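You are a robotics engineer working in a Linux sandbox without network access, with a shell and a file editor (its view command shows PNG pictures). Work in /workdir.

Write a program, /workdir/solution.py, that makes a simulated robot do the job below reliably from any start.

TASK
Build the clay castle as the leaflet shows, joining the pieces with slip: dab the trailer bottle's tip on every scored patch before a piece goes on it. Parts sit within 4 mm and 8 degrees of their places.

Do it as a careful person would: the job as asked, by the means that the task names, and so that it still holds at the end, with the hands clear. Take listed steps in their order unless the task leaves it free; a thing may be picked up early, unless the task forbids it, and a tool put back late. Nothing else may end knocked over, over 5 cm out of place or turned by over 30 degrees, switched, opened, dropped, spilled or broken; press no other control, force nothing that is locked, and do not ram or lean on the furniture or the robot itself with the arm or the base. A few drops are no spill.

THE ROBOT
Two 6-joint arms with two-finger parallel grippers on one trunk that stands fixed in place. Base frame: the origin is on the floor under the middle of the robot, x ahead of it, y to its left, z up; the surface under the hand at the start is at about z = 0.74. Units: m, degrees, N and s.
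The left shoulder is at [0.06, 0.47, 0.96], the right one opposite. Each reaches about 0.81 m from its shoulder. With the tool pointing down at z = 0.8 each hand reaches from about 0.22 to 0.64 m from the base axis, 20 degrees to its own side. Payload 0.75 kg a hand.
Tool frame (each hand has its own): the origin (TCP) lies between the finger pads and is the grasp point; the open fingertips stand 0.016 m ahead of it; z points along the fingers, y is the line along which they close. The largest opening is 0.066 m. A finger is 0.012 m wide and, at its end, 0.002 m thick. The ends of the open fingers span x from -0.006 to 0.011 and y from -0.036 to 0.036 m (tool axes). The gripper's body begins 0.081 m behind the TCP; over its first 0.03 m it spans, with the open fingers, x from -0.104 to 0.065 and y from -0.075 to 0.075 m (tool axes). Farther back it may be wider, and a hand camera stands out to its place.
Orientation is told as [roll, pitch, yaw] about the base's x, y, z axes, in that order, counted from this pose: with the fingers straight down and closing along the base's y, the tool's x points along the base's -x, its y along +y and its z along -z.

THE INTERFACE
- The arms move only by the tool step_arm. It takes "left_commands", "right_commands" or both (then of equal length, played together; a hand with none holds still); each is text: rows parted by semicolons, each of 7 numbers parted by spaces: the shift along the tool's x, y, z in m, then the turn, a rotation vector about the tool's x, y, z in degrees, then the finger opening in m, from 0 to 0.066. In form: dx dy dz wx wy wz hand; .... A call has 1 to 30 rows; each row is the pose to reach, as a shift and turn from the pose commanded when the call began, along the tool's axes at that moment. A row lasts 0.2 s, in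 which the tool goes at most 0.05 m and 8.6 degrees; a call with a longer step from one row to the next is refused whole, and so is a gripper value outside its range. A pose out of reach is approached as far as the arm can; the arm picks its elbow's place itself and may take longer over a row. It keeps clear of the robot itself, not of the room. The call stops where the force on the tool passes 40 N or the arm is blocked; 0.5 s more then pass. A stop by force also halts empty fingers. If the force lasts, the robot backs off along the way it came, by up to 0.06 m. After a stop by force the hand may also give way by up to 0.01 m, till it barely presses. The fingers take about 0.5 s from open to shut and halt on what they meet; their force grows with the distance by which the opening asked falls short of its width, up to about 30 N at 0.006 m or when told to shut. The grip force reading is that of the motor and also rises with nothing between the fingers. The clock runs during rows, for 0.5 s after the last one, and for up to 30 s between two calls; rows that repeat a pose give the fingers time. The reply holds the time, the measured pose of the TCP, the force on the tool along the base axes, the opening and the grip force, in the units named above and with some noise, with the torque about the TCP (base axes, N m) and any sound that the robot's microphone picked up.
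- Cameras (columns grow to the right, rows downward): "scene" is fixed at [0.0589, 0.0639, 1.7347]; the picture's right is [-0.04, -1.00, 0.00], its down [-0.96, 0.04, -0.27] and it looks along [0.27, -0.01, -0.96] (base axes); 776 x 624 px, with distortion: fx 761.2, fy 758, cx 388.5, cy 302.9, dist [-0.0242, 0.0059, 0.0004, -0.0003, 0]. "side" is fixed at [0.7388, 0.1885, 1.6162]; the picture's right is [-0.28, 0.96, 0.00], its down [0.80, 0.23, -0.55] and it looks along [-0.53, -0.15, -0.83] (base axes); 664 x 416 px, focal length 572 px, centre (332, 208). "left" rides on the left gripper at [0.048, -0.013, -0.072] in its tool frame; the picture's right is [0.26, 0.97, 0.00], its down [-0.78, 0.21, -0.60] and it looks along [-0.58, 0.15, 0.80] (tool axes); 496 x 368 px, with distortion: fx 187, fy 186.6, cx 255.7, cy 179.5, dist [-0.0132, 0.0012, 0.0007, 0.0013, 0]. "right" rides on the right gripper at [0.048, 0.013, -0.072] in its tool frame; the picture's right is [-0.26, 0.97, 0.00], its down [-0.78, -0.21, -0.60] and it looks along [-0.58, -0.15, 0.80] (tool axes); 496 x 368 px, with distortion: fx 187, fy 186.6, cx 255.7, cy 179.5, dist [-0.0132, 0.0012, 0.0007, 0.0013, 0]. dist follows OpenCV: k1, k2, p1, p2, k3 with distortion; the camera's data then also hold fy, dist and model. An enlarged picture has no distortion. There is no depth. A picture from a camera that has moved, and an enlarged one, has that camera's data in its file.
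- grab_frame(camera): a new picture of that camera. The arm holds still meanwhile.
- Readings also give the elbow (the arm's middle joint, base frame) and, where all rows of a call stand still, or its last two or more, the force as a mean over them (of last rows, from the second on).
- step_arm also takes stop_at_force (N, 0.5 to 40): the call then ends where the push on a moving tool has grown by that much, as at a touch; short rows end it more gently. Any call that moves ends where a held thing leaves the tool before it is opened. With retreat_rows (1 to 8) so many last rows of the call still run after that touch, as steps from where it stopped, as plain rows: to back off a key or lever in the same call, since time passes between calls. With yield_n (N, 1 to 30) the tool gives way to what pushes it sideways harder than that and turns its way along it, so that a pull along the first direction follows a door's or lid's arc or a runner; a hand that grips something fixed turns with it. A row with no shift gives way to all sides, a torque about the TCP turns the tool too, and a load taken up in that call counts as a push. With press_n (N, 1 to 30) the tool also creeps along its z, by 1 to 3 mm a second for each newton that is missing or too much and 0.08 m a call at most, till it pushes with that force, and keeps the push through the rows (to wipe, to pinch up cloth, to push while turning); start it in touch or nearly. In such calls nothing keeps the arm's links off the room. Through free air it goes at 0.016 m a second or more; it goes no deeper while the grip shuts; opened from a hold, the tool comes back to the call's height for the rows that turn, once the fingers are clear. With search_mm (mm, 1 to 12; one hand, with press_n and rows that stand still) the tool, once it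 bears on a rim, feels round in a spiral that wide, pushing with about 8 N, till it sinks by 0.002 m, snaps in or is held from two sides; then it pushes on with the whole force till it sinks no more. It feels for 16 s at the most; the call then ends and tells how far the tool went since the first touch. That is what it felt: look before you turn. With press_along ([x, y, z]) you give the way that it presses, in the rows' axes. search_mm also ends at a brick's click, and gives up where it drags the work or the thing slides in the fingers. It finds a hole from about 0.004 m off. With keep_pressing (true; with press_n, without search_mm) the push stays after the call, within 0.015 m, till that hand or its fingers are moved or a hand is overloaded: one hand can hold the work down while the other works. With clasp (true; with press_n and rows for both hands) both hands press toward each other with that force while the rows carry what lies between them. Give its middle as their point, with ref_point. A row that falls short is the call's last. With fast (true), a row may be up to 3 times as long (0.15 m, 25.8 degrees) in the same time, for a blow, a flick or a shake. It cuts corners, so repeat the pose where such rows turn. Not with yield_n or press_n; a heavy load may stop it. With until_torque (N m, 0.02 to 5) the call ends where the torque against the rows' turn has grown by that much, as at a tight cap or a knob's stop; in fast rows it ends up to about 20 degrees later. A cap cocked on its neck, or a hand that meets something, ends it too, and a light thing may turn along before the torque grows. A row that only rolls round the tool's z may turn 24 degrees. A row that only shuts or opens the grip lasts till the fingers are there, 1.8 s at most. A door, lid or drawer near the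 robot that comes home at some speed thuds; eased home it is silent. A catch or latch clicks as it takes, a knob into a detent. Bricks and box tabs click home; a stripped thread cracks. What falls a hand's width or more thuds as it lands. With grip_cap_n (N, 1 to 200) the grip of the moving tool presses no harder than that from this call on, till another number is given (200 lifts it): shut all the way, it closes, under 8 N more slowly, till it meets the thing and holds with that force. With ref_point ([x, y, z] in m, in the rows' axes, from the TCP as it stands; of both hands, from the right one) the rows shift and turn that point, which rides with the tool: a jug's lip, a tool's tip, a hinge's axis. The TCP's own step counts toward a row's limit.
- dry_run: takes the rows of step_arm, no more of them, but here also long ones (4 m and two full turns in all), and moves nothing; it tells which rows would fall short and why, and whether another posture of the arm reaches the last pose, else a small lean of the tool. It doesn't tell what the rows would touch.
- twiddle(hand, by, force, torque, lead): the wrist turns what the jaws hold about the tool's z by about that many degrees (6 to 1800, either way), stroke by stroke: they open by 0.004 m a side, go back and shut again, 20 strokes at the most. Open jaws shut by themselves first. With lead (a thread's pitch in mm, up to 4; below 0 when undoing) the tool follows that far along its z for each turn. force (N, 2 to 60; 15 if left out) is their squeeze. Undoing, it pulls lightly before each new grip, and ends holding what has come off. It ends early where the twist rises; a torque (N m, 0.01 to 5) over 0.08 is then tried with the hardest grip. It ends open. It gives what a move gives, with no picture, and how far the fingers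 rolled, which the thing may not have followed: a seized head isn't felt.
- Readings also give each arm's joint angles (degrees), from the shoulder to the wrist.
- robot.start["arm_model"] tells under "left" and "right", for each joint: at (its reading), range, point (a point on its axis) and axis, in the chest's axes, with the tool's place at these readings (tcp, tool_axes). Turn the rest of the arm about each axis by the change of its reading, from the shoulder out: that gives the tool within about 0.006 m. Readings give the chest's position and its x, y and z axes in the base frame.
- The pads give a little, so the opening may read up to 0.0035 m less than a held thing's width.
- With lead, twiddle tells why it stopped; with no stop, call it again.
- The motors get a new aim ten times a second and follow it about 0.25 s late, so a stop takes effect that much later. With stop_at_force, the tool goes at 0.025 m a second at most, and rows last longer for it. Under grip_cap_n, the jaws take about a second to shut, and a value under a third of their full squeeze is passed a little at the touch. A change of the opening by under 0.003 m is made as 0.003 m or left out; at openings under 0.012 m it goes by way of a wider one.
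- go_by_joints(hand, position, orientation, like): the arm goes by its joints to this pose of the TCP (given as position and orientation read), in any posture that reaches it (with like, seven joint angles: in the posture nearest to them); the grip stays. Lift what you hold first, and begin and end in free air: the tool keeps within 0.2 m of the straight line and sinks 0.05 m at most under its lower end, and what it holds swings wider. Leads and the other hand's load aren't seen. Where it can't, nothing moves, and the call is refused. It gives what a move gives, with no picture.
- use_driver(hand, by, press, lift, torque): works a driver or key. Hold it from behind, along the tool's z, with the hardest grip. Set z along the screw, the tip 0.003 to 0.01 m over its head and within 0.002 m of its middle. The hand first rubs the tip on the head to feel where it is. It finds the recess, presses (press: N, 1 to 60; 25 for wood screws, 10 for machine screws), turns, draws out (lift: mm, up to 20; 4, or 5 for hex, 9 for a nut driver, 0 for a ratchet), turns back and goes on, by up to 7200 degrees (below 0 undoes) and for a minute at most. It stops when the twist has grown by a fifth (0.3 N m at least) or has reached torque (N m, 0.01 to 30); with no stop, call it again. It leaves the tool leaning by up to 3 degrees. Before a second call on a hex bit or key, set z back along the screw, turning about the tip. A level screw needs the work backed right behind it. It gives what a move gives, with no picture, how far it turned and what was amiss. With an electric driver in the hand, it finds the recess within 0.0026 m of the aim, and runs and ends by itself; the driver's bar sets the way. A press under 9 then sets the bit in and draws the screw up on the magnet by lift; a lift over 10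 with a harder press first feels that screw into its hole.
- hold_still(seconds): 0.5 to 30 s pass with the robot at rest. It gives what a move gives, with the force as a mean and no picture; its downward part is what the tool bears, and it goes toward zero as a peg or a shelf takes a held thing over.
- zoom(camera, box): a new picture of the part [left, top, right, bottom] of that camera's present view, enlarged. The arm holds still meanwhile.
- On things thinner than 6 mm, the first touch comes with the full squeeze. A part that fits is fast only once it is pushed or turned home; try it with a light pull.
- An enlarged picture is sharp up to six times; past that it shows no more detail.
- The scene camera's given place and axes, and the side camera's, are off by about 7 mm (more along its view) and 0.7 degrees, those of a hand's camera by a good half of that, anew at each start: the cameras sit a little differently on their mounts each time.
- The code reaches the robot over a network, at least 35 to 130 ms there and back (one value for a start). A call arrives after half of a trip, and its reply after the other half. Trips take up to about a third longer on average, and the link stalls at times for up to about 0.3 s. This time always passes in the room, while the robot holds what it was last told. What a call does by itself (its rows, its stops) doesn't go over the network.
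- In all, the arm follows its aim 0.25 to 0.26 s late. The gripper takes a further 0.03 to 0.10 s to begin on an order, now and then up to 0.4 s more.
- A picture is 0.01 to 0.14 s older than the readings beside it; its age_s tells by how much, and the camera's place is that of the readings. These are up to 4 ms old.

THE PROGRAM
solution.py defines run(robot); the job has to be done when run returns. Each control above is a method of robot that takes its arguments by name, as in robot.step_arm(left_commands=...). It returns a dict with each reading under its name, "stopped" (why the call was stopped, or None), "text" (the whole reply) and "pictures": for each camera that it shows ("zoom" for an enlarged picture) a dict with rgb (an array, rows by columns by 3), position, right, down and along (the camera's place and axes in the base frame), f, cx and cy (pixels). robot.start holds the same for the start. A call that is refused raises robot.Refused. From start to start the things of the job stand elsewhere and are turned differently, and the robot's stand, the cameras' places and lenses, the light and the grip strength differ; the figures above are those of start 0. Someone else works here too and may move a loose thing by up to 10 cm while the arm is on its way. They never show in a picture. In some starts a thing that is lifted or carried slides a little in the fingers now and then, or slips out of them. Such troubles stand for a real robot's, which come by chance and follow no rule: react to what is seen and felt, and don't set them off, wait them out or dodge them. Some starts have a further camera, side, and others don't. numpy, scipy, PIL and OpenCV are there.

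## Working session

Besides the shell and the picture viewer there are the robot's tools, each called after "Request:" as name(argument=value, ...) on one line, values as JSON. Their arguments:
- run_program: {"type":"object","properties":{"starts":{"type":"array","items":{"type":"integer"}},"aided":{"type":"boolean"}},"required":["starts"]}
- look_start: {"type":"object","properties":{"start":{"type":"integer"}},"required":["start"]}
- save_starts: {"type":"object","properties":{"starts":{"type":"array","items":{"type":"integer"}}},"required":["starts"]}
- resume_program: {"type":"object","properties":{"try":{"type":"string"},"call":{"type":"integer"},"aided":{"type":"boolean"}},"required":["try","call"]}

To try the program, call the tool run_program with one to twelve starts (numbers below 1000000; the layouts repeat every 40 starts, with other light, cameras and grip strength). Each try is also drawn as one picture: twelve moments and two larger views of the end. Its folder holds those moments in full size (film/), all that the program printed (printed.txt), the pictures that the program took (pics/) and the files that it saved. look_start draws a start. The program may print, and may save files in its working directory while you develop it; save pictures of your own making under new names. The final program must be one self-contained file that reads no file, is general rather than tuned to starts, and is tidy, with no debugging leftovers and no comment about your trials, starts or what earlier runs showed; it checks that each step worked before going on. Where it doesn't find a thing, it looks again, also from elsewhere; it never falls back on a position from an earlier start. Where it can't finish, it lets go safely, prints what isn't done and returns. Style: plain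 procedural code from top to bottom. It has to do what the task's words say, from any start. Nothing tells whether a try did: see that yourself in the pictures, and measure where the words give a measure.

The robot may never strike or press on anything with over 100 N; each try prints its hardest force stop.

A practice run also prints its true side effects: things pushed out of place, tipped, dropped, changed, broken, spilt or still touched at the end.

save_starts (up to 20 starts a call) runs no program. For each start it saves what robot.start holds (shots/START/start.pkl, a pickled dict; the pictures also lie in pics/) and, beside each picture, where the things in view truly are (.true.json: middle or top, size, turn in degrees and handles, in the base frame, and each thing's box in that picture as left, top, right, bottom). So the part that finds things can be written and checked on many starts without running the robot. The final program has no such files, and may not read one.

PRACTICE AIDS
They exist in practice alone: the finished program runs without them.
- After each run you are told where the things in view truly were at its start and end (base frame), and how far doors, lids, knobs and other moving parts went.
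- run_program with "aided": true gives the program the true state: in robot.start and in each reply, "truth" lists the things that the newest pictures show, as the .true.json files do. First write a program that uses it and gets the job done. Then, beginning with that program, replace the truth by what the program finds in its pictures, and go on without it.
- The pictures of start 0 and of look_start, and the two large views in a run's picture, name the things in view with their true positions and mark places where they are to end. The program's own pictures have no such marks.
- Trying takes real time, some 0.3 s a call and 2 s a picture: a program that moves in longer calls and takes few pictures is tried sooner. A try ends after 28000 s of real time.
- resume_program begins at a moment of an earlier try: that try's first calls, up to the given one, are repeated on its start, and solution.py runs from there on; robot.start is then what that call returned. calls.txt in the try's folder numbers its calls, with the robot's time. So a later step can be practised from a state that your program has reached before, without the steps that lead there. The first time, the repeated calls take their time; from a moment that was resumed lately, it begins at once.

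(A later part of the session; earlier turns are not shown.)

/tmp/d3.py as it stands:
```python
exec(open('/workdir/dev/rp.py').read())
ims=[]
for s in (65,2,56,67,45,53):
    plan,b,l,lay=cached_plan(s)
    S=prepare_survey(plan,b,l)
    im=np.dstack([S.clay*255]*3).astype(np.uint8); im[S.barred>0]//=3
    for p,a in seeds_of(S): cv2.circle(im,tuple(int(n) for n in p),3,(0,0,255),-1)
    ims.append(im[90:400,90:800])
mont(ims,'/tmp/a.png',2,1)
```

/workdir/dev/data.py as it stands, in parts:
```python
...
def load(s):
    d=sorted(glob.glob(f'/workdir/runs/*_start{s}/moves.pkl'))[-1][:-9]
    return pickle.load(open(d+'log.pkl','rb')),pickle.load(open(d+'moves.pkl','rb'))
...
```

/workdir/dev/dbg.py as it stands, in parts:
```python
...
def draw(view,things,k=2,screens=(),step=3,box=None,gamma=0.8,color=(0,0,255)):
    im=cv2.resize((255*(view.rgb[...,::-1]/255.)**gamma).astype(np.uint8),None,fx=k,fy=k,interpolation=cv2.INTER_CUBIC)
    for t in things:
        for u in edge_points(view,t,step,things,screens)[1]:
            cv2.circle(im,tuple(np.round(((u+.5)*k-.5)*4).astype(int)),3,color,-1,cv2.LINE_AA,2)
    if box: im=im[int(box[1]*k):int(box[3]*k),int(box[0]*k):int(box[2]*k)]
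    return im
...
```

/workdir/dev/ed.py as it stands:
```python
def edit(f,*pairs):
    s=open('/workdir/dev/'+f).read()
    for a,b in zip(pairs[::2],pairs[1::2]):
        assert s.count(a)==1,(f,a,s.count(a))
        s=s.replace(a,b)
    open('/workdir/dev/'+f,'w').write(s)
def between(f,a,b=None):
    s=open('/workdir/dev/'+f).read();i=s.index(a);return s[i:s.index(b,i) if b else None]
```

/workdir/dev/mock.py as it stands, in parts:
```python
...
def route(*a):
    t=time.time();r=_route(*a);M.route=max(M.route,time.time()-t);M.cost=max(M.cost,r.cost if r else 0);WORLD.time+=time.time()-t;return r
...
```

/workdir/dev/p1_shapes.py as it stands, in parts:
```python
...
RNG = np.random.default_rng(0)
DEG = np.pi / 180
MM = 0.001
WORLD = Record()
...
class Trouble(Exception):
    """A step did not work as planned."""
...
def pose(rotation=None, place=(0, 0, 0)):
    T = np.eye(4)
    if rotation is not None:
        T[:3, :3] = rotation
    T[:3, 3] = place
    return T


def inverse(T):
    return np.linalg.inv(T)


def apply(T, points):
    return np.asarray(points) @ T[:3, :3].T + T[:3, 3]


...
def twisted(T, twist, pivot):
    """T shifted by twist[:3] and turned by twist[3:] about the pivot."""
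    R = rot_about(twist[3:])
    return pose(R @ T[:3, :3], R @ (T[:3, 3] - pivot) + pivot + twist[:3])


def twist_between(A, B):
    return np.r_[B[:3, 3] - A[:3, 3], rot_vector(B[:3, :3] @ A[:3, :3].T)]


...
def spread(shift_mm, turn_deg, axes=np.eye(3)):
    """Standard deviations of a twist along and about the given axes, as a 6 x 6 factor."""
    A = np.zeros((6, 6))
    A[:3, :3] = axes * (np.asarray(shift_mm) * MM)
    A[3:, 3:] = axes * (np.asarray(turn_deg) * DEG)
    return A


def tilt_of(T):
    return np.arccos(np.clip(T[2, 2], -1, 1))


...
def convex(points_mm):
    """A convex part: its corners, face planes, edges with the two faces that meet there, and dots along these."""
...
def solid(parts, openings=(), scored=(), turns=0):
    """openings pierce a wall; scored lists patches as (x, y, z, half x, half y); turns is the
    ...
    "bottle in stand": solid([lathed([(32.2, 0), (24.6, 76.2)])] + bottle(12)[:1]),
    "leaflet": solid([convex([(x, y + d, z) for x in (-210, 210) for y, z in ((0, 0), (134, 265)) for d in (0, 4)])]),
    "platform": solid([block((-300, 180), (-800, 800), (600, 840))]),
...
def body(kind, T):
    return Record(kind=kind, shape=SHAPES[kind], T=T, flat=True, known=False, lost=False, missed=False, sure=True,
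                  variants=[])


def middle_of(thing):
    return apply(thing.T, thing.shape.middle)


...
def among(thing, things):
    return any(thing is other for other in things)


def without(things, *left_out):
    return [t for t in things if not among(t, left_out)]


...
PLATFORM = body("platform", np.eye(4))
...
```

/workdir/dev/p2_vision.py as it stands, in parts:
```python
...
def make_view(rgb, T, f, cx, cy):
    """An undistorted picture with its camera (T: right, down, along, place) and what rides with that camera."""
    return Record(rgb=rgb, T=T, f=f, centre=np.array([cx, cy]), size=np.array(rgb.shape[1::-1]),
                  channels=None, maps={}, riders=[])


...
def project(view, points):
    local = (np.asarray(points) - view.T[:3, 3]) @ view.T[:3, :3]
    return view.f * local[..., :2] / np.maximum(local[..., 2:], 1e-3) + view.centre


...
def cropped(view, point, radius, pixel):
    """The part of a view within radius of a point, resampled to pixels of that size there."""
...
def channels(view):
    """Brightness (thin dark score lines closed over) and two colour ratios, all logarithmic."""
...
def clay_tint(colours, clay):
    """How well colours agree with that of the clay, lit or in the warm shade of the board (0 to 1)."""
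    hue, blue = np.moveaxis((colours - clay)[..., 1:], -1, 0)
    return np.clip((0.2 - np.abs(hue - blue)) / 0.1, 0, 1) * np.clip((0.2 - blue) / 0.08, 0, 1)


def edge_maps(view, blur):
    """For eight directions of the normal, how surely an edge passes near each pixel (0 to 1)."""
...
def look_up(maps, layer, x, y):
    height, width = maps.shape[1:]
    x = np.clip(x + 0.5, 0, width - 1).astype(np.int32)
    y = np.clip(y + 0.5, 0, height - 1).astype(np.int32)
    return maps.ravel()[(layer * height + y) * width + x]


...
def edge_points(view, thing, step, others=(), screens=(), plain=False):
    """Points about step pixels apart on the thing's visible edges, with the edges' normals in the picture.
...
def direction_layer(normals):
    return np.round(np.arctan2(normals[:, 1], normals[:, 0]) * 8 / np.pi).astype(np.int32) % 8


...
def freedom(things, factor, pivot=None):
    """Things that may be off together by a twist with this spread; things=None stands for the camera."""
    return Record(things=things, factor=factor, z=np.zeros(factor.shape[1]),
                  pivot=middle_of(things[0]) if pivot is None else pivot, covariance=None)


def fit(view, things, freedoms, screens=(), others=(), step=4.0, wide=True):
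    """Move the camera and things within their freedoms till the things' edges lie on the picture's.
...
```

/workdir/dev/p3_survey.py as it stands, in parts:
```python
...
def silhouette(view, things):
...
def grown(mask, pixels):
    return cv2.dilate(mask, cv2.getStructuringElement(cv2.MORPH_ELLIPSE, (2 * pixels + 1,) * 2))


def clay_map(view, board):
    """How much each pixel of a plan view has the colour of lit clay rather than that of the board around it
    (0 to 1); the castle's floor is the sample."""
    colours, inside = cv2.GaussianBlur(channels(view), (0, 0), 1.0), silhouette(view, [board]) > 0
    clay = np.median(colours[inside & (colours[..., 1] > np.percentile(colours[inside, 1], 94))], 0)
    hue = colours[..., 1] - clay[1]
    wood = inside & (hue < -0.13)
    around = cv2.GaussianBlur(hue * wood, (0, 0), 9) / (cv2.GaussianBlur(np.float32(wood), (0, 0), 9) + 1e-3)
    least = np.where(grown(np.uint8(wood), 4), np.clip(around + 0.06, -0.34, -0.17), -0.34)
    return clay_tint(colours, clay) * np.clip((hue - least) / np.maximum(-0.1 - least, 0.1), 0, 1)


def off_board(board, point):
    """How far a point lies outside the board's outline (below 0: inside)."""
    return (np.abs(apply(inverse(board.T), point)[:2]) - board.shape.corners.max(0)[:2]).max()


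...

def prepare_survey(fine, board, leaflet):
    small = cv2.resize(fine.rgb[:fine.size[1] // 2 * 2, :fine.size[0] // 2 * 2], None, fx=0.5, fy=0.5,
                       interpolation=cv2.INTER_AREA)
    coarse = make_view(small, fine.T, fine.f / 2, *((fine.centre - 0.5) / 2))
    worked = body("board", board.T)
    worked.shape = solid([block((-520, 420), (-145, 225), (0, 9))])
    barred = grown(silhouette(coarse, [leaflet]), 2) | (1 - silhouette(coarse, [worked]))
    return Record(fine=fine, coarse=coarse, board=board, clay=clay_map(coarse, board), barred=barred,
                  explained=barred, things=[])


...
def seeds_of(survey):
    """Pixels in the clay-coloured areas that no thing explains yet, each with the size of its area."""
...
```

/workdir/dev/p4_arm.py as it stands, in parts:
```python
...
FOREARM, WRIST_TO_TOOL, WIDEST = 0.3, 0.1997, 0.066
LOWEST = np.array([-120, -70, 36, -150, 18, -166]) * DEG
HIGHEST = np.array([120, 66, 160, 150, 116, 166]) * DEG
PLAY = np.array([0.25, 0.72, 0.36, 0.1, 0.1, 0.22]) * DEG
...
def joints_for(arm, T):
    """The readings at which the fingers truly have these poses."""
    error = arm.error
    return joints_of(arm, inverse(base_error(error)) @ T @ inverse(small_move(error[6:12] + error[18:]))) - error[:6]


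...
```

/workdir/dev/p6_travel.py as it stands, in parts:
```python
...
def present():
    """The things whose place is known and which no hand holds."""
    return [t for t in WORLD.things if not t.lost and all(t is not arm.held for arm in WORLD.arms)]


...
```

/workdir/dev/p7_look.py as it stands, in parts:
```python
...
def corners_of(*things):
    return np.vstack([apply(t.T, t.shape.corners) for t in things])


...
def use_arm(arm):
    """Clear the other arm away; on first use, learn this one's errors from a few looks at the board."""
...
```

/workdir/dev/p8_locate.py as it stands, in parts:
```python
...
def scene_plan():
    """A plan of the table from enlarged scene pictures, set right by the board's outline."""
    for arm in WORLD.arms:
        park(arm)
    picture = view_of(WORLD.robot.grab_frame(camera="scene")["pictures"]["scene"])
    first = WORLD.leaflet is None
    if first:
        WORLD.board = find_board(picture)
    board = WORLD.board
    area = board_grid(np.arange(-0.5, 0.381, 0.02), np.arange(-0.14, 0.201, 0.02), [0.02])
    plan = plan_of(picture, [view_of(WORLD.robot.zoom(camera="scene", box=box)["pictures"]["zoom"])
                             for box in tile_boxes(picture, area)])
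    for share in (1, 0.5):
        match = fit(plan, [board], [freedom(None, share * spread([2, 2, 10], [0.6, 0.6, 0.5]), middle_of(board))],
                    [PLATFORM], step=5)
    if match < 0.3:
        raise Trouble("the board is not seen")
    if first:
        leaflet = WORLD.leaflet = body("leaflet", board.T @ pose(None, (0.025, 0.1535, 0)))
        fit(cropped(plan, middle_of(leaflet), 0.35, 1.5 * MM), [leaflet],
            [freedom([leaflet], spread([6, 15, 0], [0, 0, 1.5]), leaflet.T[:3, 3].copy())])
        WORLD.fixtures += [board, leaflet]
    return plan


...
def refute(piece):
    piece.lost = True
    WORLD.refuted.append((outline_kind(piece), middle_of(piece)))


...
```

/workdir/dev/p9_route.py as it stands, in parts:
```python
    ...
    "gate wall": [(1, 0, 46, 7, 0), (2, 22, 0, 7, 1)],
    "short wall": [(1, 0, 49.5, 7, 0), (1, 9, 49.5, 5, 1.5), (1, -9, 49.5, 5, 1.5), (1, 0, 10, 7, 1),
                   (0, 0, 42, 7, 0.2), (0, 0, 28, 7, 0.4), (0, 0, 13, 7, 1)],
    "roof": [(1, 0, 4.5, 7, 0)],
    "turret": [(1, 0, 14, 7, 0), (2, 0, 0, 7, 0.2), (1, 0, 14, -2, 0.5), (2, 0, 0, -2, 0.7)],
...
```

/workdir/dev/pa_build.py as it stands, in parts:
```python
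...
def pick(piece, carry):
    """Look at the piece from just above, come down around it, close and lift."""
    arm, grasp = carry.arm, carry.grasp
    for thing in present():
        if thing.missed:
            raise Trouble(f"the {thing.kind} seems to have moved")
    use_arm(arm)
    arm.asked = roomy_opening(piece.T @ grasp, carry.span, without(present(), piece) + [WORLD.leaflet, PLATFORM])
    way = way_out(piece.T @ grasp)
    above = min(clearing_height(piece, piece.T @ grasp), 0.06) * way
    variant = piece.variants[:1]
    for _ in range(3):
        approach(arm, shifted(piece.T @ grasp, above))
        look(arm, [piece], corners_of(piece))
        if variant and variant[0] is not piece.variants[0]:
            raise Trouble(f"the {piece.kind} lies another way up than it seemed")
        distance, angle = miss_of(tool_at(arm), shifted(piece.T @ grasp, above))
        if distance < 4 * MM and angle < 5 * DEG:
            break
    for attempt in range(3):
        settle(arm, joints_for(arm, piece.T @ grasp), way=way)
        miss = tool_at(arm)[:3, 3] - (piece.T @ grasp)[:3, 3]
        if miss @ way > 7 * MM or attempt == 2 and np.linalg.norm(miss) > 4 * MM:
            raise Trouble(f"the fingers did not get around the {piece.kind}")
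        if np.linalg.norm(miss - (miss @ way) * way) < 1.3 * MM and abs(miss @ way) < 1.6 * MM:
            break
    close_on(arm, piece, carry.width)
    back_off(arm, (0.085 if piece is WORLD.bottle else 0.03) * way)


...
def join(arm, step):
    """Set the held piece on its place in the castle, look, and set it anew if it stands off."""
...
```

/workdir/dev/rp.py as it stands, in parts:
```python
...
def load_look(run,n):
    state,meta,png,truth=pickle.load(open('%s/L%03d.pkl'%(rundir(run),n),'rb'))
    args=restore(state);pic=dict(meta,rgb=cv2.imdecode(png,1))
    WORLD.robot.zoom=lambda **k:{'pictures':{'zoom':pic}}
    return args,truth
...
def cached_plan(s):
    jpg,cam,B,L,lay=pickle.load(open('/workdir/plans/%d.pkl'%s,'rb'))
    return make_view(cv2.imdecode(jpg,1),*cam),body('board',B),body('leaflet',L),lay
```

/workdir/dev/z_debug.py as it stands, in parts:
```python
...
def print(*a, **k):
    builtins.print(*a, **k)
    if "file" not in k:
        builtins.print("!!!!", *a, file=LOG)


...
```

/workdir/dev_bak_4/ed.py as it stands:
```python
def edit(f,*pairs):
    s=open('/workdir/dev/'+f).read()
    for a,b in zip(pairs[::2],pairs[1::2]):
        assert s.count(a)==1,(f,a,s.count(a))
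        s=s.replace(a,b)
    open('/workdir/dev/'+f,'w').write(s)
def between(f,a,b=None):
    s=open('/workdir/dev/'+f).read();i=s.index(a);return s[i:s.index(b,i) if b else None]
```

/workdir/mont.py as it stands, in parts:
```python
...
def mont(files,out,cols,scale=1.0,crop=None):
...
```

```bash
cd /workdir/dev && export OMP_NUM_THREADS=1; python3 - <<'E'
from ed import *
edit('p4_arm.py','[-120, -70, 36, -150, 18, -166]','[-120, -70, 31, -150, 18, -166]','[120, 66, 160, 150, 116, 166]','[120, 69, 160, 150, 116, 166]')
edit('p9_route.py',between('p9_route.py','    "short wall": [','    "roof": ['),
'''    "short wall": [(1, 0, 49.5, 7, 0), (1, 0, 10, 7, 1), (0, 0, 42, 7, 0.2), (0, 0, 28, 7, 0.4), (0, 0, 13, 7, 1)]
    + [(1, x, z, 5, 1.5) for x in (-9, 9) for z in (49.5, 28, 7)],
''')
E
cat > /tmp/g19b.py <<'E'
exec(open('/workdir/dev/rp.py').read())
args,truth=load_look('036_start99',22)
p=[t for t in WORLD.pieces if t.kind=='short wall' and tilt_of(t.T)>.5][0]
st=WORLD.rounds[0][1];goal=WORLD.floor.T@st.place
loose=sorted(without(WORLD.pieces,p),key=lambda t:np.linalg.norm(middle_of(t)-middle_of(p)))
for n in range(5):
    t0=time.time();c=route(p,[goal],[0],st.rise,without(present(),p,*loose[:n]))
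    print(n,[t.kind for t in loose[:n]],c and (c.arm.name,round(c.cost,1),c.last,(joints_for(c.arm,p.T@c.grasp)/DEG).round(),(p.T@c.grasp)[:3,2:].T,c.span),'%.1fs'%(time.time()-t0))
E
python3 /tmp/g19b.py; cat mock.py | head -70; cat /tmp/det.txt | tail -n +7
```

```text
0 [] ('right', np.float64(13.7), np.False_, array([ 48.,  68.,  41., -41.,  35.,  61.]), array([[ 0.692,  0.207, -0.692],
       [ 0.613,  0.012,  0.783]]), np.float64(0.017341500659189366)) 0.7s
1 ['gate wall'] ('right', np.float64(13.7), np.False_, array([ 48.,  68.,  41., -41.,  35.,  61.]), array([[ 0.692,  0.207, -0.692],
       [ 0.613,  0.012,  0.783]]), np.float64(0.017341500659189366)) 0.7s
2 ['gate wall', 'window wall'] ('right', np.float64(12.8), np.False_, array([ 48.,  68.,  41., -41.,  35.,  61.]), array([[ 0.692,  0.207, -0.692],
       [ 0.613,  0.012,  0.783]]), np.float64(0.017341500659189366)) 0.8s
3 ['gate wall', 'window wall', 'tower'] ('right', np.float64(12.8), np.False_, array([ 48.,  68.,  41., -41.,  35.,  61.]), array([[ 0.692,  0.207, -0.692],
       [ 0.613,  0.012,  0.783]]), np.float64(0.017341500659189366)) 0.6s
4 ['gate wall', 'window wall', 'tower', 'tower'] ('right', np.float64(12.8), np.False_, array([ 48.,  68.,  41., -41.,  35.,  61.]), array([[ 0.692,  0.207, -0.692],
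       [ 0.613,  0.012,  0.783]]), np.float64(0.017341500659189366)) 0.7s
exec(open('/workdir/dev/dbg.py').read())
import traceback
TA=json.load(open('/workdir/truth_all.json'))
MOUNT={'right':pose(Rotation.from_matrix([[-.2563,-.7753,-.5772],[.9666,-.2058,-.1528],[0,-.5971,.8022]]).as_matrix(),(.0483,.0129,-.0723))}
M=Record();FLOOR0=SHAPES["floor"]
class Rob:
    class Refused(Exception): pass
    def hold_still(s,seconds): WORLD.time+=seconds;M.waited+=seconds;return None
def take_readings(r):
    if r is not None:
        WORLD.time=0
        for arm in WORLD.arms: arm.q=joints_of(arm,read_pose(r,arm));arm.opening=.066
def drive(arm,legs):
    if not min(joint_room(g) for g,_ in legs)>-5*DEG: raise Trouble('cannot reach '+str([(g/DEG).round() for g,_ in legs]))
    last=arm.q
    for goal,rows in legs:
        tw=twist_between(links(arm,last)[2],links(arm,goal)[2])
        rows=max(rows,int(max(np.linalg.norm(tw[:3])/0.04,np.linalg.norm(tw[3:])/(7.5*DEG),np.abs(goal-last).max()/(7.5*DEG)))+1)
        WORLD.time+=.2*rows
        if WORLD.leaflet is not None:
          for q in steps_between(arm,last,goal):
            for t in present()+[WORLD.leaflet]:
                g=gap(with_load(arm,tool_at(arm,q)),[t],.001)
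                if g<-0.0032 and not(arm.held is WORLD.bottle and t is WORLD.stand): M.hits.add('%s/%s'%(t.kind,arm.held.kind if arm.held else '-'))
        last=goal
    WORLD.time+=.6;arm.q=last;arm.parked=False
def set_fingers(arm,o):
    arm.asked=float(np.clip(o,0,WIDEST));arm.opening=o if o else M.width;WORLD.time+=1.2
def send(*a): WORLD.time+=.7
def measure_castle(arm,side):
    floor=WORLD.floor;go_view(arm,apply(floor.T,[0,0,.5*floor.shape.height]),.15+.5*floor.shape.height,UP+.4*side*floor.T[:3,1],apply(floor.T,FLOOR_ENDS));M.log.append(str(unseen_from(arm,tool_at(arm),apply(floor.T,FLOOR_ENDS),present())))
def is_bare(*a): return False
def find_fingers(arm): return True
def look(arm,focus,points,least=.5,rivals=(),widest=1):
    WORLD.time+=.8;arm.looks+=1;M.looks+=1
    for t in focus: t.known=True
def touch_down(arm,tool,before=()):
    settle(arm,joints_for(arm,tool),before,touch=True);return 0
_pick=pick
def pick(piece,c):
    M.width=c.width;M.log.append('%s:%s%s %.0f'%(c.arm.name[0],piece.kind[:3],'~'*int(c.span>c.width),tilt_of(piece.T@c.grasp@pose(TOOL_DOWN))/DEG));_pick(piece,c)
_release=release
def release(arm,place):
    M.log[-1]+='>%.0f'%(tilt_of(tool_at(arm)@pose(TOOL_DOWN))/DEG)
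    if arm.held is WORLD.bottle: M.log[-1]='B%.0f/%.0f'%(np.arccos(-arm.grip[2,2])/DEG,np.linalg.norm(arm.grip[:3,3])*1000)
    _release(arm,place)
_join=join
def join(arm,step):
    M.age=max(M.age,WORLD.time+12-min(p.dabbed for p in step.patches));_join(arm,step);M.log[-1]+='*'
_route=route
def route(*a):
    t=time.time();r=_route(*a);M.route=max(M.route,time.time()-t);M.cost=max(M.cost,r.cost if r else 0);WORLD.time+=time.time()-t;return r
_bc=bottle_carry
def bottle_carry(*a):
    t=time.time();r=_bc(*a);M.route=max(M.route,time.time()-t);WORLD.time+=time.time()-t;return r
def find_things():
    for arm in WORLD.arms: park(arm)
    if WORLD.leaflet is not None: return
    TB=truth_bodies(TA[str(M.s)],True)
    if os.path.exists('/workdir/dev/full%d.pkl'%M.s): TB=truth_bodies(pickle.load(open('/workdir/dev/full%d.pkl'%M.s,'rb')),True)
    if not any(t.kind=='stand' for t in TB):
        c=find_board(view_of(WORLD.robot.start['pictures']['scene'])).T[:3,3]+[.03,-.285,0];c[2]=BOARD_Z
        TB+=[body('stand',pose(None,c)),body('bottle',pose(None,c)@IN_STAND)]
        for t in TB[-2:]: t.tilt=0;t.c=c
    st=[t for t in TB if t.kind=='stand'][0]
    WORLD.board=([t for t in TB if t.kind=='board']+[body('board',pose(rot_z(-90*DEG),(st.c[0]-.03,st.c[1]+.285,TABLE_Z)))])[0];WORLD.leaflet=body('leaflet',WORLD.board.T@pose(None,(0.025,0.1535,0)));WORLD.fixtures+=[WORLD.board,WORLD.leaflet]
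    det=[body(k,T) for k,T,fl in pickle.load(open('/tmp/det%d.pkl'%M.s,'rb'))[2]] if os.path.exists('/tmp/det%d.pkl'%M.s) else []
    for t in WORLD.things:
        c=[b for b in TB if b.kind==t.kind]
        if not c: print(M.s,'no',t.kind);continue
11 38s [('short wall', 11, 0, 0)] low [('short wall', 1.35), ('tower', 1.4)]
16 33s [] low [('tower', 1.31), ('short wall', 1.34)]
12 67s [('floor', 'LOST', 0, 0), ('stand', 382, 0, 0), ('bottle', 381, 0, 0), ('window wall', 311, 0, 0), ('window wall', 198, 0, 14), ('roof', 276, 0, 108), ('turret', 381, 0, 0), ('spire', 381, 0, 0), ('short wall', 381, 0, 0), ('tower', 301, 0, 90), ('cone', 363, 0, 0), ('short wall', 304, 0, 0), ('tower', 382, 0, 1), ('cone', 381, 0, 0)] low [('roof', 0.93), ('spire', 1.16)]
20 38s [] low [('tower', 1.21), ('short wall', 1.24)]
```

```bash
cd /workdir && export OMP_NUM_THREADS=1; sed -i 's/for s in (65,2,56,67,45,53)/for s in (12,40)/; s/ims.append(im\[90:400,90:800\])/ims+=[im[90:420,90:800],S.coarse.rgb[90:420,90:800,::-1]]/' /tmp/d3.py; python3 /tmp/d3.py
```

```text
(no output)
```

View /tmp/a.png

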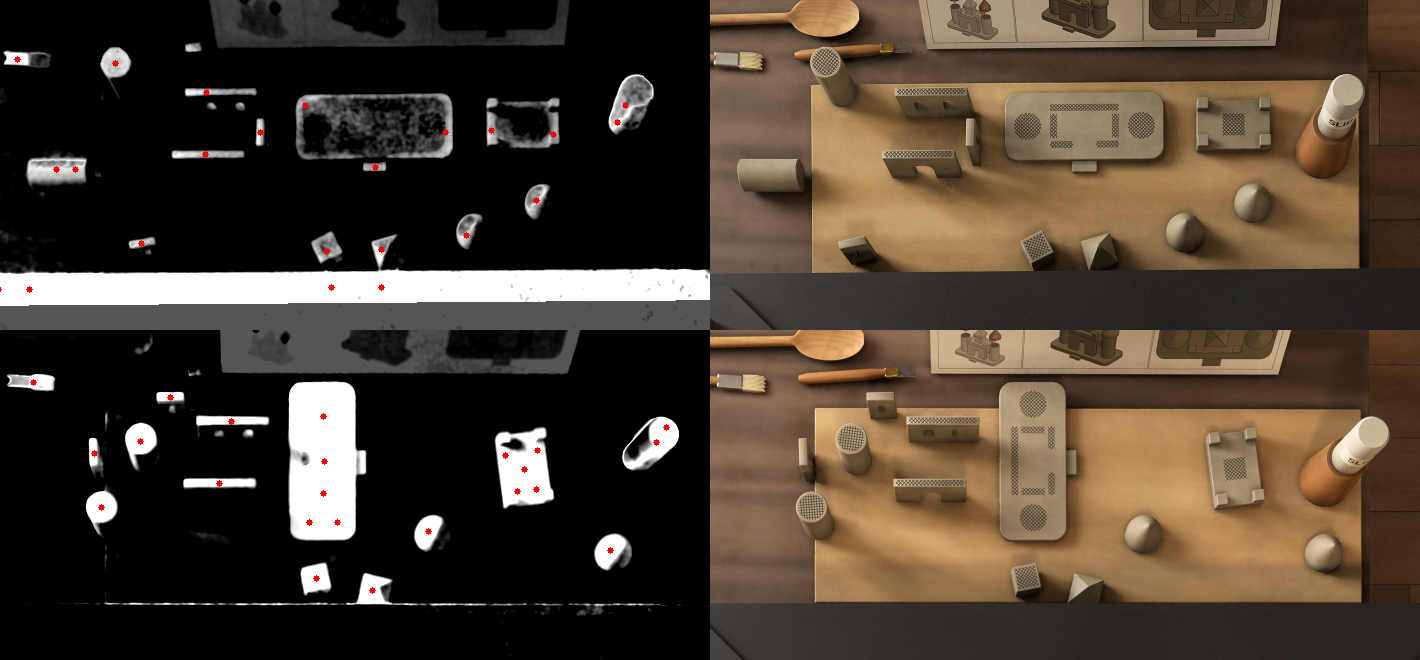

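```bash
cd /workdir/dev && export OMP_NUM_THREADS=1; pkill -f dettest; python3 - <<'E'
from ed import *
edit('p3_survey.py',between('p3_survey.py','    colours, inside = cv2.GaussianBlur','\n\ndef off_board'),
'''    colours, inside = cv2.GaussianBlur(channels(view), (0, 0), 1.0), silhouette(view, [board]) > 0
    lit = inside & (colours[..., 0] > np.median(colours[inside, 0]) - 0.4)
    clay = np.median(colours[lit & (colours[..., 1] > np.percentile(colours[lit, 1], 94))], 0)
    bright, hue = np.moveaxis(colours - clay, -1, 0)[:2]
    wood = inside & (hue < -0.13)
    around = cv2.GaussianBlur(hue * wood, (0, 0), 9) / (cv2.GaussianBlur(np.float32(wood), (0, 0), 9) + 1e-3)
    least = np.where(grown(np.uint8(wood), 4), np.clip(around + 0.06, -0.34, -0.17), -0.34)
    return (clay_tint(colours, clay) * np.clip((hue - least) / np.maximum(-0.1 - least, 0.1), 0, 1)
            * np.clip((bright + 1.0) / 0.3, 0, 1))
''')
E
cat > /tmp/d3.py <<'E'
exec(open('/workdir/dev/rp.py').read())
ims=[]
for f in sorted(os.listdir('/workdir/plans'),key=lambda f:int(f[:-4])):
    s=int(f[:-4]);plan,b,l,lay=cached_plan(s)
    S=prepare_survey(plan,b,l)
    im=np.dstack([S.clay*255]*3).astype(np.uint8); im[S.barred>0]//=3
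    for p,a in seeds_of(S): cv2.circle(im,tuple(int(n) for n in p),5,(0,0,255),-1)
    im=im[90:420,90:800].copy();cv2.putText(im,str(s),(5,320),0,1.5,(0,255,255),3);ims.append(im)
mont(ims,'/tmp/a.png',6,.4)
E
python3 /tmp/d3.py
```

```text
(no output)
```

View /tmp/a.png

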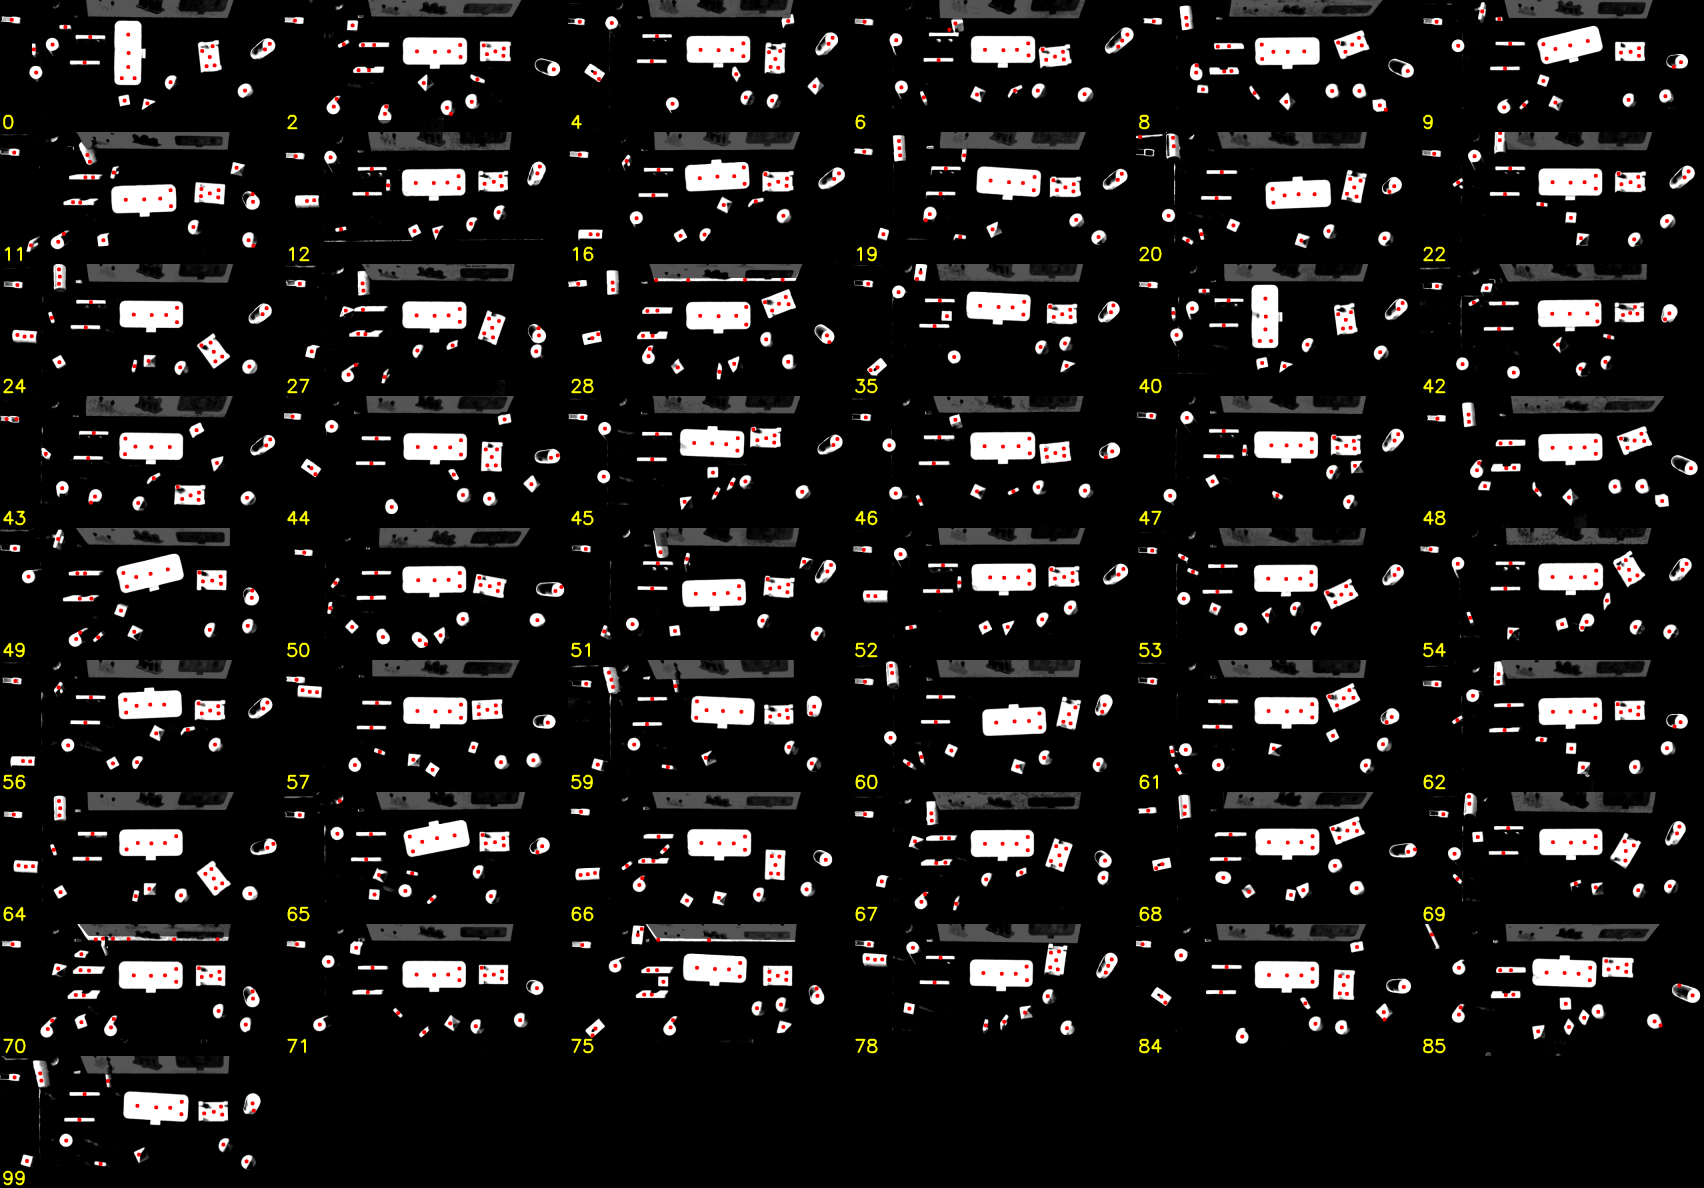

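```bash
cd /workdir && export OMP_NUM_THREADS=1; cat > /tmp/d4.py <<'E'
exec(open('/workdir/dev/rp.py').read())
out=[]
for f in sorted(os.listdir('/workdir/plans'),key=lambda f:(int(f[:-4])%40,int(f[:-4]))):
    s=int(f[:-4]);jpg,cam,B,L,lay=pickle.load(open('/workdir/plans/'+f,'rb'));t=twist_between(np.eye(4),inverse(B)@L)
    out.append('%d:(%.0f %.0f %.1f)'%(s,t[0]/MM,t[1]/MM,t[5]/DEG))
print(' '.join(out))
ims=[]
for s in (70,75,28,99):
    plan,b,l,lay=cached_plan(s);ims.append(draw(plan,[l,b],1,step=6)[:420,450:1500])
mont(ims,'/tmp/a.png',2,.8)
E
python3 /tmp/d4.py
```

```text
0:(20 163 -0.1) 40:(20 163 -0.0) 2:(20 160 -0.1) 42:(20 162 -0.0) 43:(12 156 0.3) 4:(4 165 0.1) 44:(5 162 0.2) 84:(5 162 0.2) 45:(21 163 0.0) 85:(20 160 -0.0) 6:(20 163 -0.0) 46:(21 162 -0.1) 47:(20 163 -0.0) 8:(39 160 -0.2) 48:(40 160 -0.3) 9:(20 161 0.0) 49:(20 160 -0.0) 50:(45 156 -0.1) 11:(20 161 -0.3) 51:(20 164 -0.3) 12:(20 163 -0.0) 52:(20 163 0.0) 53:(21 163 0.0) 54:(20 163 -0.0) 16:(20 163 -0.0) 56:(20 163 -0.1) 57:(19 161 -0.0) 19:(21 163 -0.1) 59:(21 163 -0.1) 99:(20 163 -0.1) 20:(20 162 -0.1) 60:(20 163 -0.1) 61:(20 162 -0.0) 22:(20 163 -0.1) 62:(21 161 -0.0) 24:(20 163 -0.0) 64:(20 162 0.0) 65:(51 161 -0.2) 66:(20 160 -0.1) 27:(21 160 0.0) 67:(20 160 0.0) 28:(20 173 0.0) 68:(20 161 -0.1) 69:(38 160 -1.0) 70:(21 177 -0.0) 71:(20 161 -0.1) 35:(20 163 -0.1) 75:(21 169 -0.8) 78:(14 164 -0.1)
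```

View /tmp/a.png

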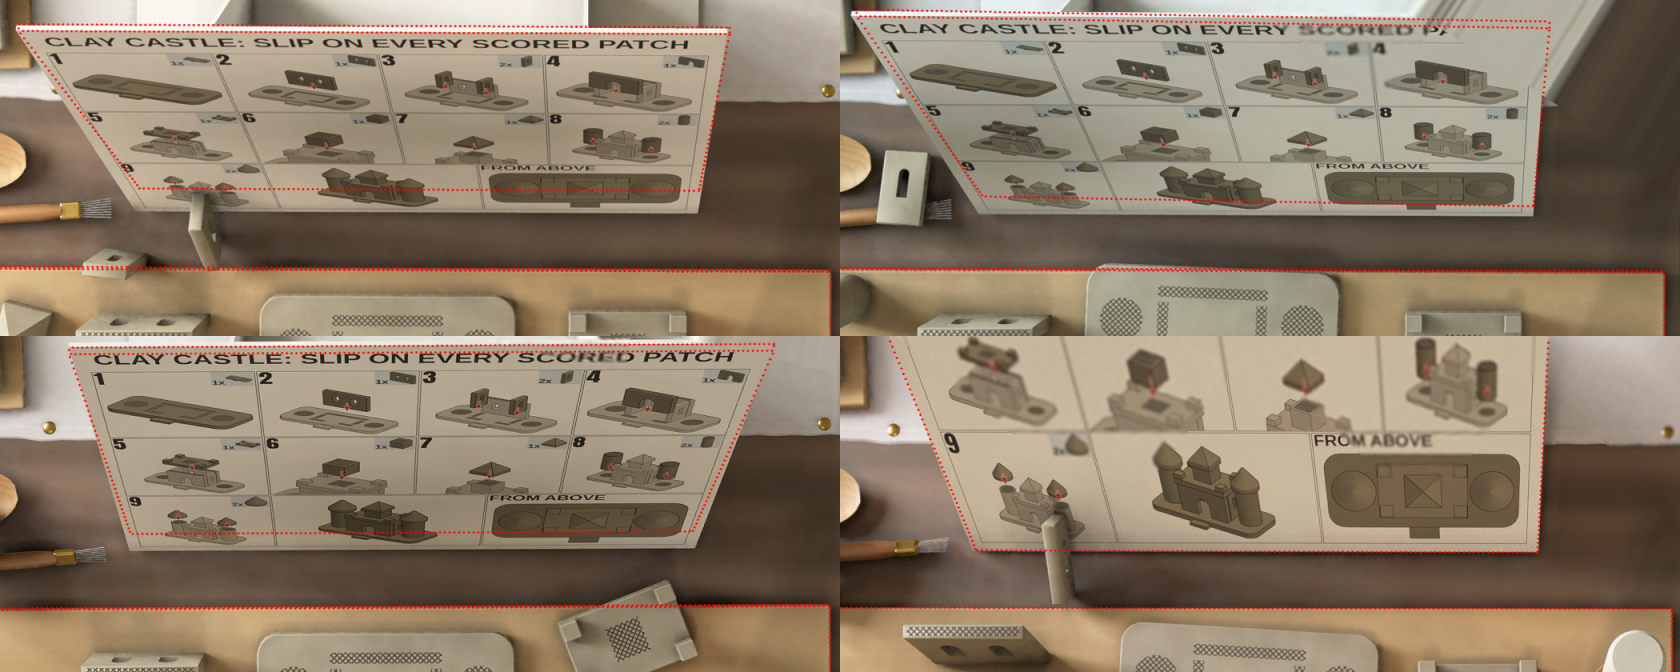

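```bash
cd /workdir && export OMP_NUM_THREADS=1; cat > /tmp/d5.py <<'E'
exec(open('/workdir/dev/rp.py').read())
V=[]
for s in (28,70,75,68,27,67,48,66,49,71):
    plan,b,l,lay=cached_plan(s);x=(inverse(b.T)@l.T)[0,3];T=b.T@pose(None,(x,.161,0));V.append((cropped(plan,apply(T,l.shape.middle),.35,1.5*MM),T))
res=[]
for ty in range(120,170,6):
  for tz in range(235,290,6):
    sh=solid([convex([(x,y+d,z) for x in (-210,210) for y,z in ((0,0),(ty,tz)) for d in (0,4)])]);sc=[]
    for v,T in V:
        t=body('leaflet',T);t.shape=sh;_,px,n=edge_points(v,t,4);sc.append(look_up(edge_maps(v,2),direction_layer(n),px[:,0].astype('f'),px[:,1].astype('f')).mean())
    res.append((round(float(np.mean(sc)),3),ty,tz))
print(sorted(res)[::-1][:8])
E
python3 /tmp/d5.py
```

```text
[(0.363, 144, 259), (0.363, 144, 253), (0.361, 144, 265), (0.36, 144, 247), (0.359, 150, 271), (0.358, 150, 265), (0.358, 144, 241), (0.357, 150, 277)]
```

```bash
cd /workdir/dev && export OMP_NUM_THREADS=1; python3 - <<'E'
from ed import *
edit('p1_shapes.py','((0, 0), (134, 265))','((0, 0), (147, 261))')
edit('p3_survey.py',between('p3_survey.py','def prepare_survey','    worked = body'),
'''def halved(view):
    small = cv2.resize(view.rgb[:view.size[1] // 2 * 2, :view.size[0] // 2 * 2], None, fx=0.5, fy=0.5,
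                       interpolation=cv2.INTER_AREA)
    return make_view(small, view.T, view.f / 2, *((view.centre - 0.5) / 2))


def prepare_survey(fine, board, leaflet):
    coarse = halved(fine)
''')
edit('p8_locate.py',between('p8_locate.py','    for share in (1, 0.5):','    if match < 0.3'),
'''    for view, share in ((halved(plan), 1), (halved(plan), 0.5), (plan, 0.5)):
        view.T, doubt = plan.T, share * spread([2, 2, 10], [0.6, 0.6, 0.5])
        match = fit(view, [board], [freedom(None, doubt, middle_of(board))], [PLATFORM], wide=view is not plan)
        plan.T = view.T
''','(0.025, 0.1535, 0)','(0.021, 0.1615, 0)','spread([6, 15, 0], [0, 0, 1.5])','spread([12, 3.5, 0], [0, 0, 0.7])')
edit('pa_build.py','''        if thing.missed:
            raise Trouble(f"the {thing.kind} seems to have moved")
    use_arm(arm)''','''        if thing.missed:
            if among(thing, WORLD.pieces):
                refute(thing)
            raise Trouble(f"the {thing.kind} seems to have moved")
    use_arm(arm)''')
E
sed -i 's/(0.025,0.1535,0)/(0.021,0.1615,0)/' mock.py
cat > /tmp/d6.py <<'E'
exec(open('/workdir/dev/rp.py').read())
out=[]
for f in sorted(os.listdir('/workdir/plans'),key=lambda f:(int(f[:-4])%40,int(f[:-4]))):
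    s=int(f[:-4]);plan,board,l,lay=cached_plan(s);T0=plan.T
    plan.T=twisted(plan.T,np.r_[RNG.normal(0,1.5,2)*MM,RNG.normal(0,6)*MM,RNG.normal(0,.4,3)*DEG],middle_of(board))
    for view, share in ((halved(plan), 1), (halved(plan), 0.5), (plan, 0.5)):
        view.T, doubt = plan.T, share * spread([2, 2, 10], [0.6, 0.6, 0.5])
        match = fit(view, [board], [freedom(None, doubt, middle_of(board))], [PLATFORM], wide=view is not plan)
        plan.T = view.T
    c=corners_of(board)[1::2];px=project(plan,c);plan.T=T0;e=np.abs(px-project(plan,c)).max()*.6
    leaflet=body("leaflet", board.T @ pose(None, (0.021, 0.1615, 0)))
    fit(cropped(plan, middle_of(leaflet), 0.35, 1.5 * MM), [leaflet],[freedom([leaflet], spread([12, 3.5, 0], [0, 0, .7]), leaflet.T[:3, 3].copy())])
    t=twist_between(np.eye(4),inverse(board.T)@leaflet.T);out.append('%d:%.1f/%.2f(%.0f %.0f)'%(s,e,match,t[0]/MM,t[1]/MM))
    d=pickle.load(open('/workdir/plans/'+f,'rb'));pickle.dump((*d[:3],leaflet.T,d[4]),open('/workdir/plans/'+f,'wb'))
print(' '.join(out))
E
python3 /tmp/d6.py; cd ..; (python3 dev/dettest.py > /tmp/det.txt 2>&1 &); python3 - <<'E'
import pickle,glob,re
last=None
for f in sorted(glob.glob('/workdir/runs/036_start68/L*.pkl')):
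    tr=pickle.load(open(f,'rb'))[3]
    for t in tr:
        if 'scoring' in t['name']:
            v=(t['centre'],t['yaw'],t['tilt'])
            if v!=last: print(f[-8:],v)
            last=v
E
grep -n "pick tower" runs/036_start68/log.txt | head -3
```

```text
0:0.0/0.86(20 163) 40:0.7/0.85(21 163) 2:0.1/0.93(23 160) 42:0.1/0.87(20 162) 43:0.0/0.93(13 156) 4:0.1/0.94(6 165) 44:0.0/0.95(6 163) 84:0.0/0.94(7 162) 45:0.0/0.71(20 163) 85:0.1/0.83(20 160) 6:0.0/0.96(22 163) 46:0.1/0.94(21 162) 47:0.0/0.91(19 163) 8:0.1/0.71(40 160) 48:0.0/0.73(17 117) 9:0.1/0.90(20 161) 49:0.0/0.89(20 160) 50:0.0/0.92(22 156) 11:0.0/0.91(21 161) 51:0.0/0.91(21 164) 12:0.2/0.92(19 164) 52:0.0/0.85(20 163) 53:0.1/0.89(21 163) 54:0.0/0.91(22 163) 16:1.0/0.83(22 163) 56:0.1/0.84(22 163) 57:0.0/0.96(19 161) 19:0.0/0.93(21 163) 59:0.0/0.93(21 163) 99:0.0/0.92(18 163) 20:0.0/0.91(19 162) 60:0.0/0.93(19 163) 61:0.1/0.89(19 162) 22:0.0/0.90(22 163) 62:0.1/0.91(19 161) 24:0.0/0.85(22 163) 64:0.0/0.96(20 162) 65:0.0/0.90(19 161) 66:0.0/0.97(21 160) 27:0.0/0.94(19 160) 67:0.1/0.94(20 160) 28:0.0/0.72(20 160) 68:0.1/0.95(22 161) 69:0.0/0.95(23 160) 70:1.6/0.70(21 163) 71:0.1/0.95(21 160) 35:0.0/0.81(19 163) 75:0.2/0.70(18 159) 78:0.3/0.82(14 164)
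L002.pkl ([0.518, 0.259, 0.746], -86.0, 37)
L035.pkl ([0.518, 0.259, 0.746], -86.0, 36)
L101.pkl ([0.523, 0.259, 0.746], -86.0, 11)
310:[  607 c336 p103] pick tower left tilt 12 at [477.1 292.7 773.7] cost 7.6
392:[  775 c429 p133] pick tower left tilt 30 at [278.7 111.9 766. ] cost 3.3
414:[  820 c451 p141] pick tower right tilt 40 at [304.4 186.  748. ] cost 2.4
```

```bash
cd /workdir && export OMP_NUM_THREADS=1; cat > /tmp/d4.py <<'E'
exec(open('/workdir/dev/rp.py').read())
ims=[]
for s in (48,8,45,43):
    plan,b,l,lay=cached_plan(s);ims.append(draw(plan,[l,b],1,step=6)[:800,250:1633])
mont(ims,'/tmp/a.png',2,.6)
E
python3 /tmp/d4.py; grep -i "scoring" runs/036_start68/printed.txt | head; ls runs/036_start68 | grep -v "^[LPW]"
```

```text
calls.txt
end.pkl
fault.txt
film
film.png
log.txt
pics
printed.txt
solution.py
```

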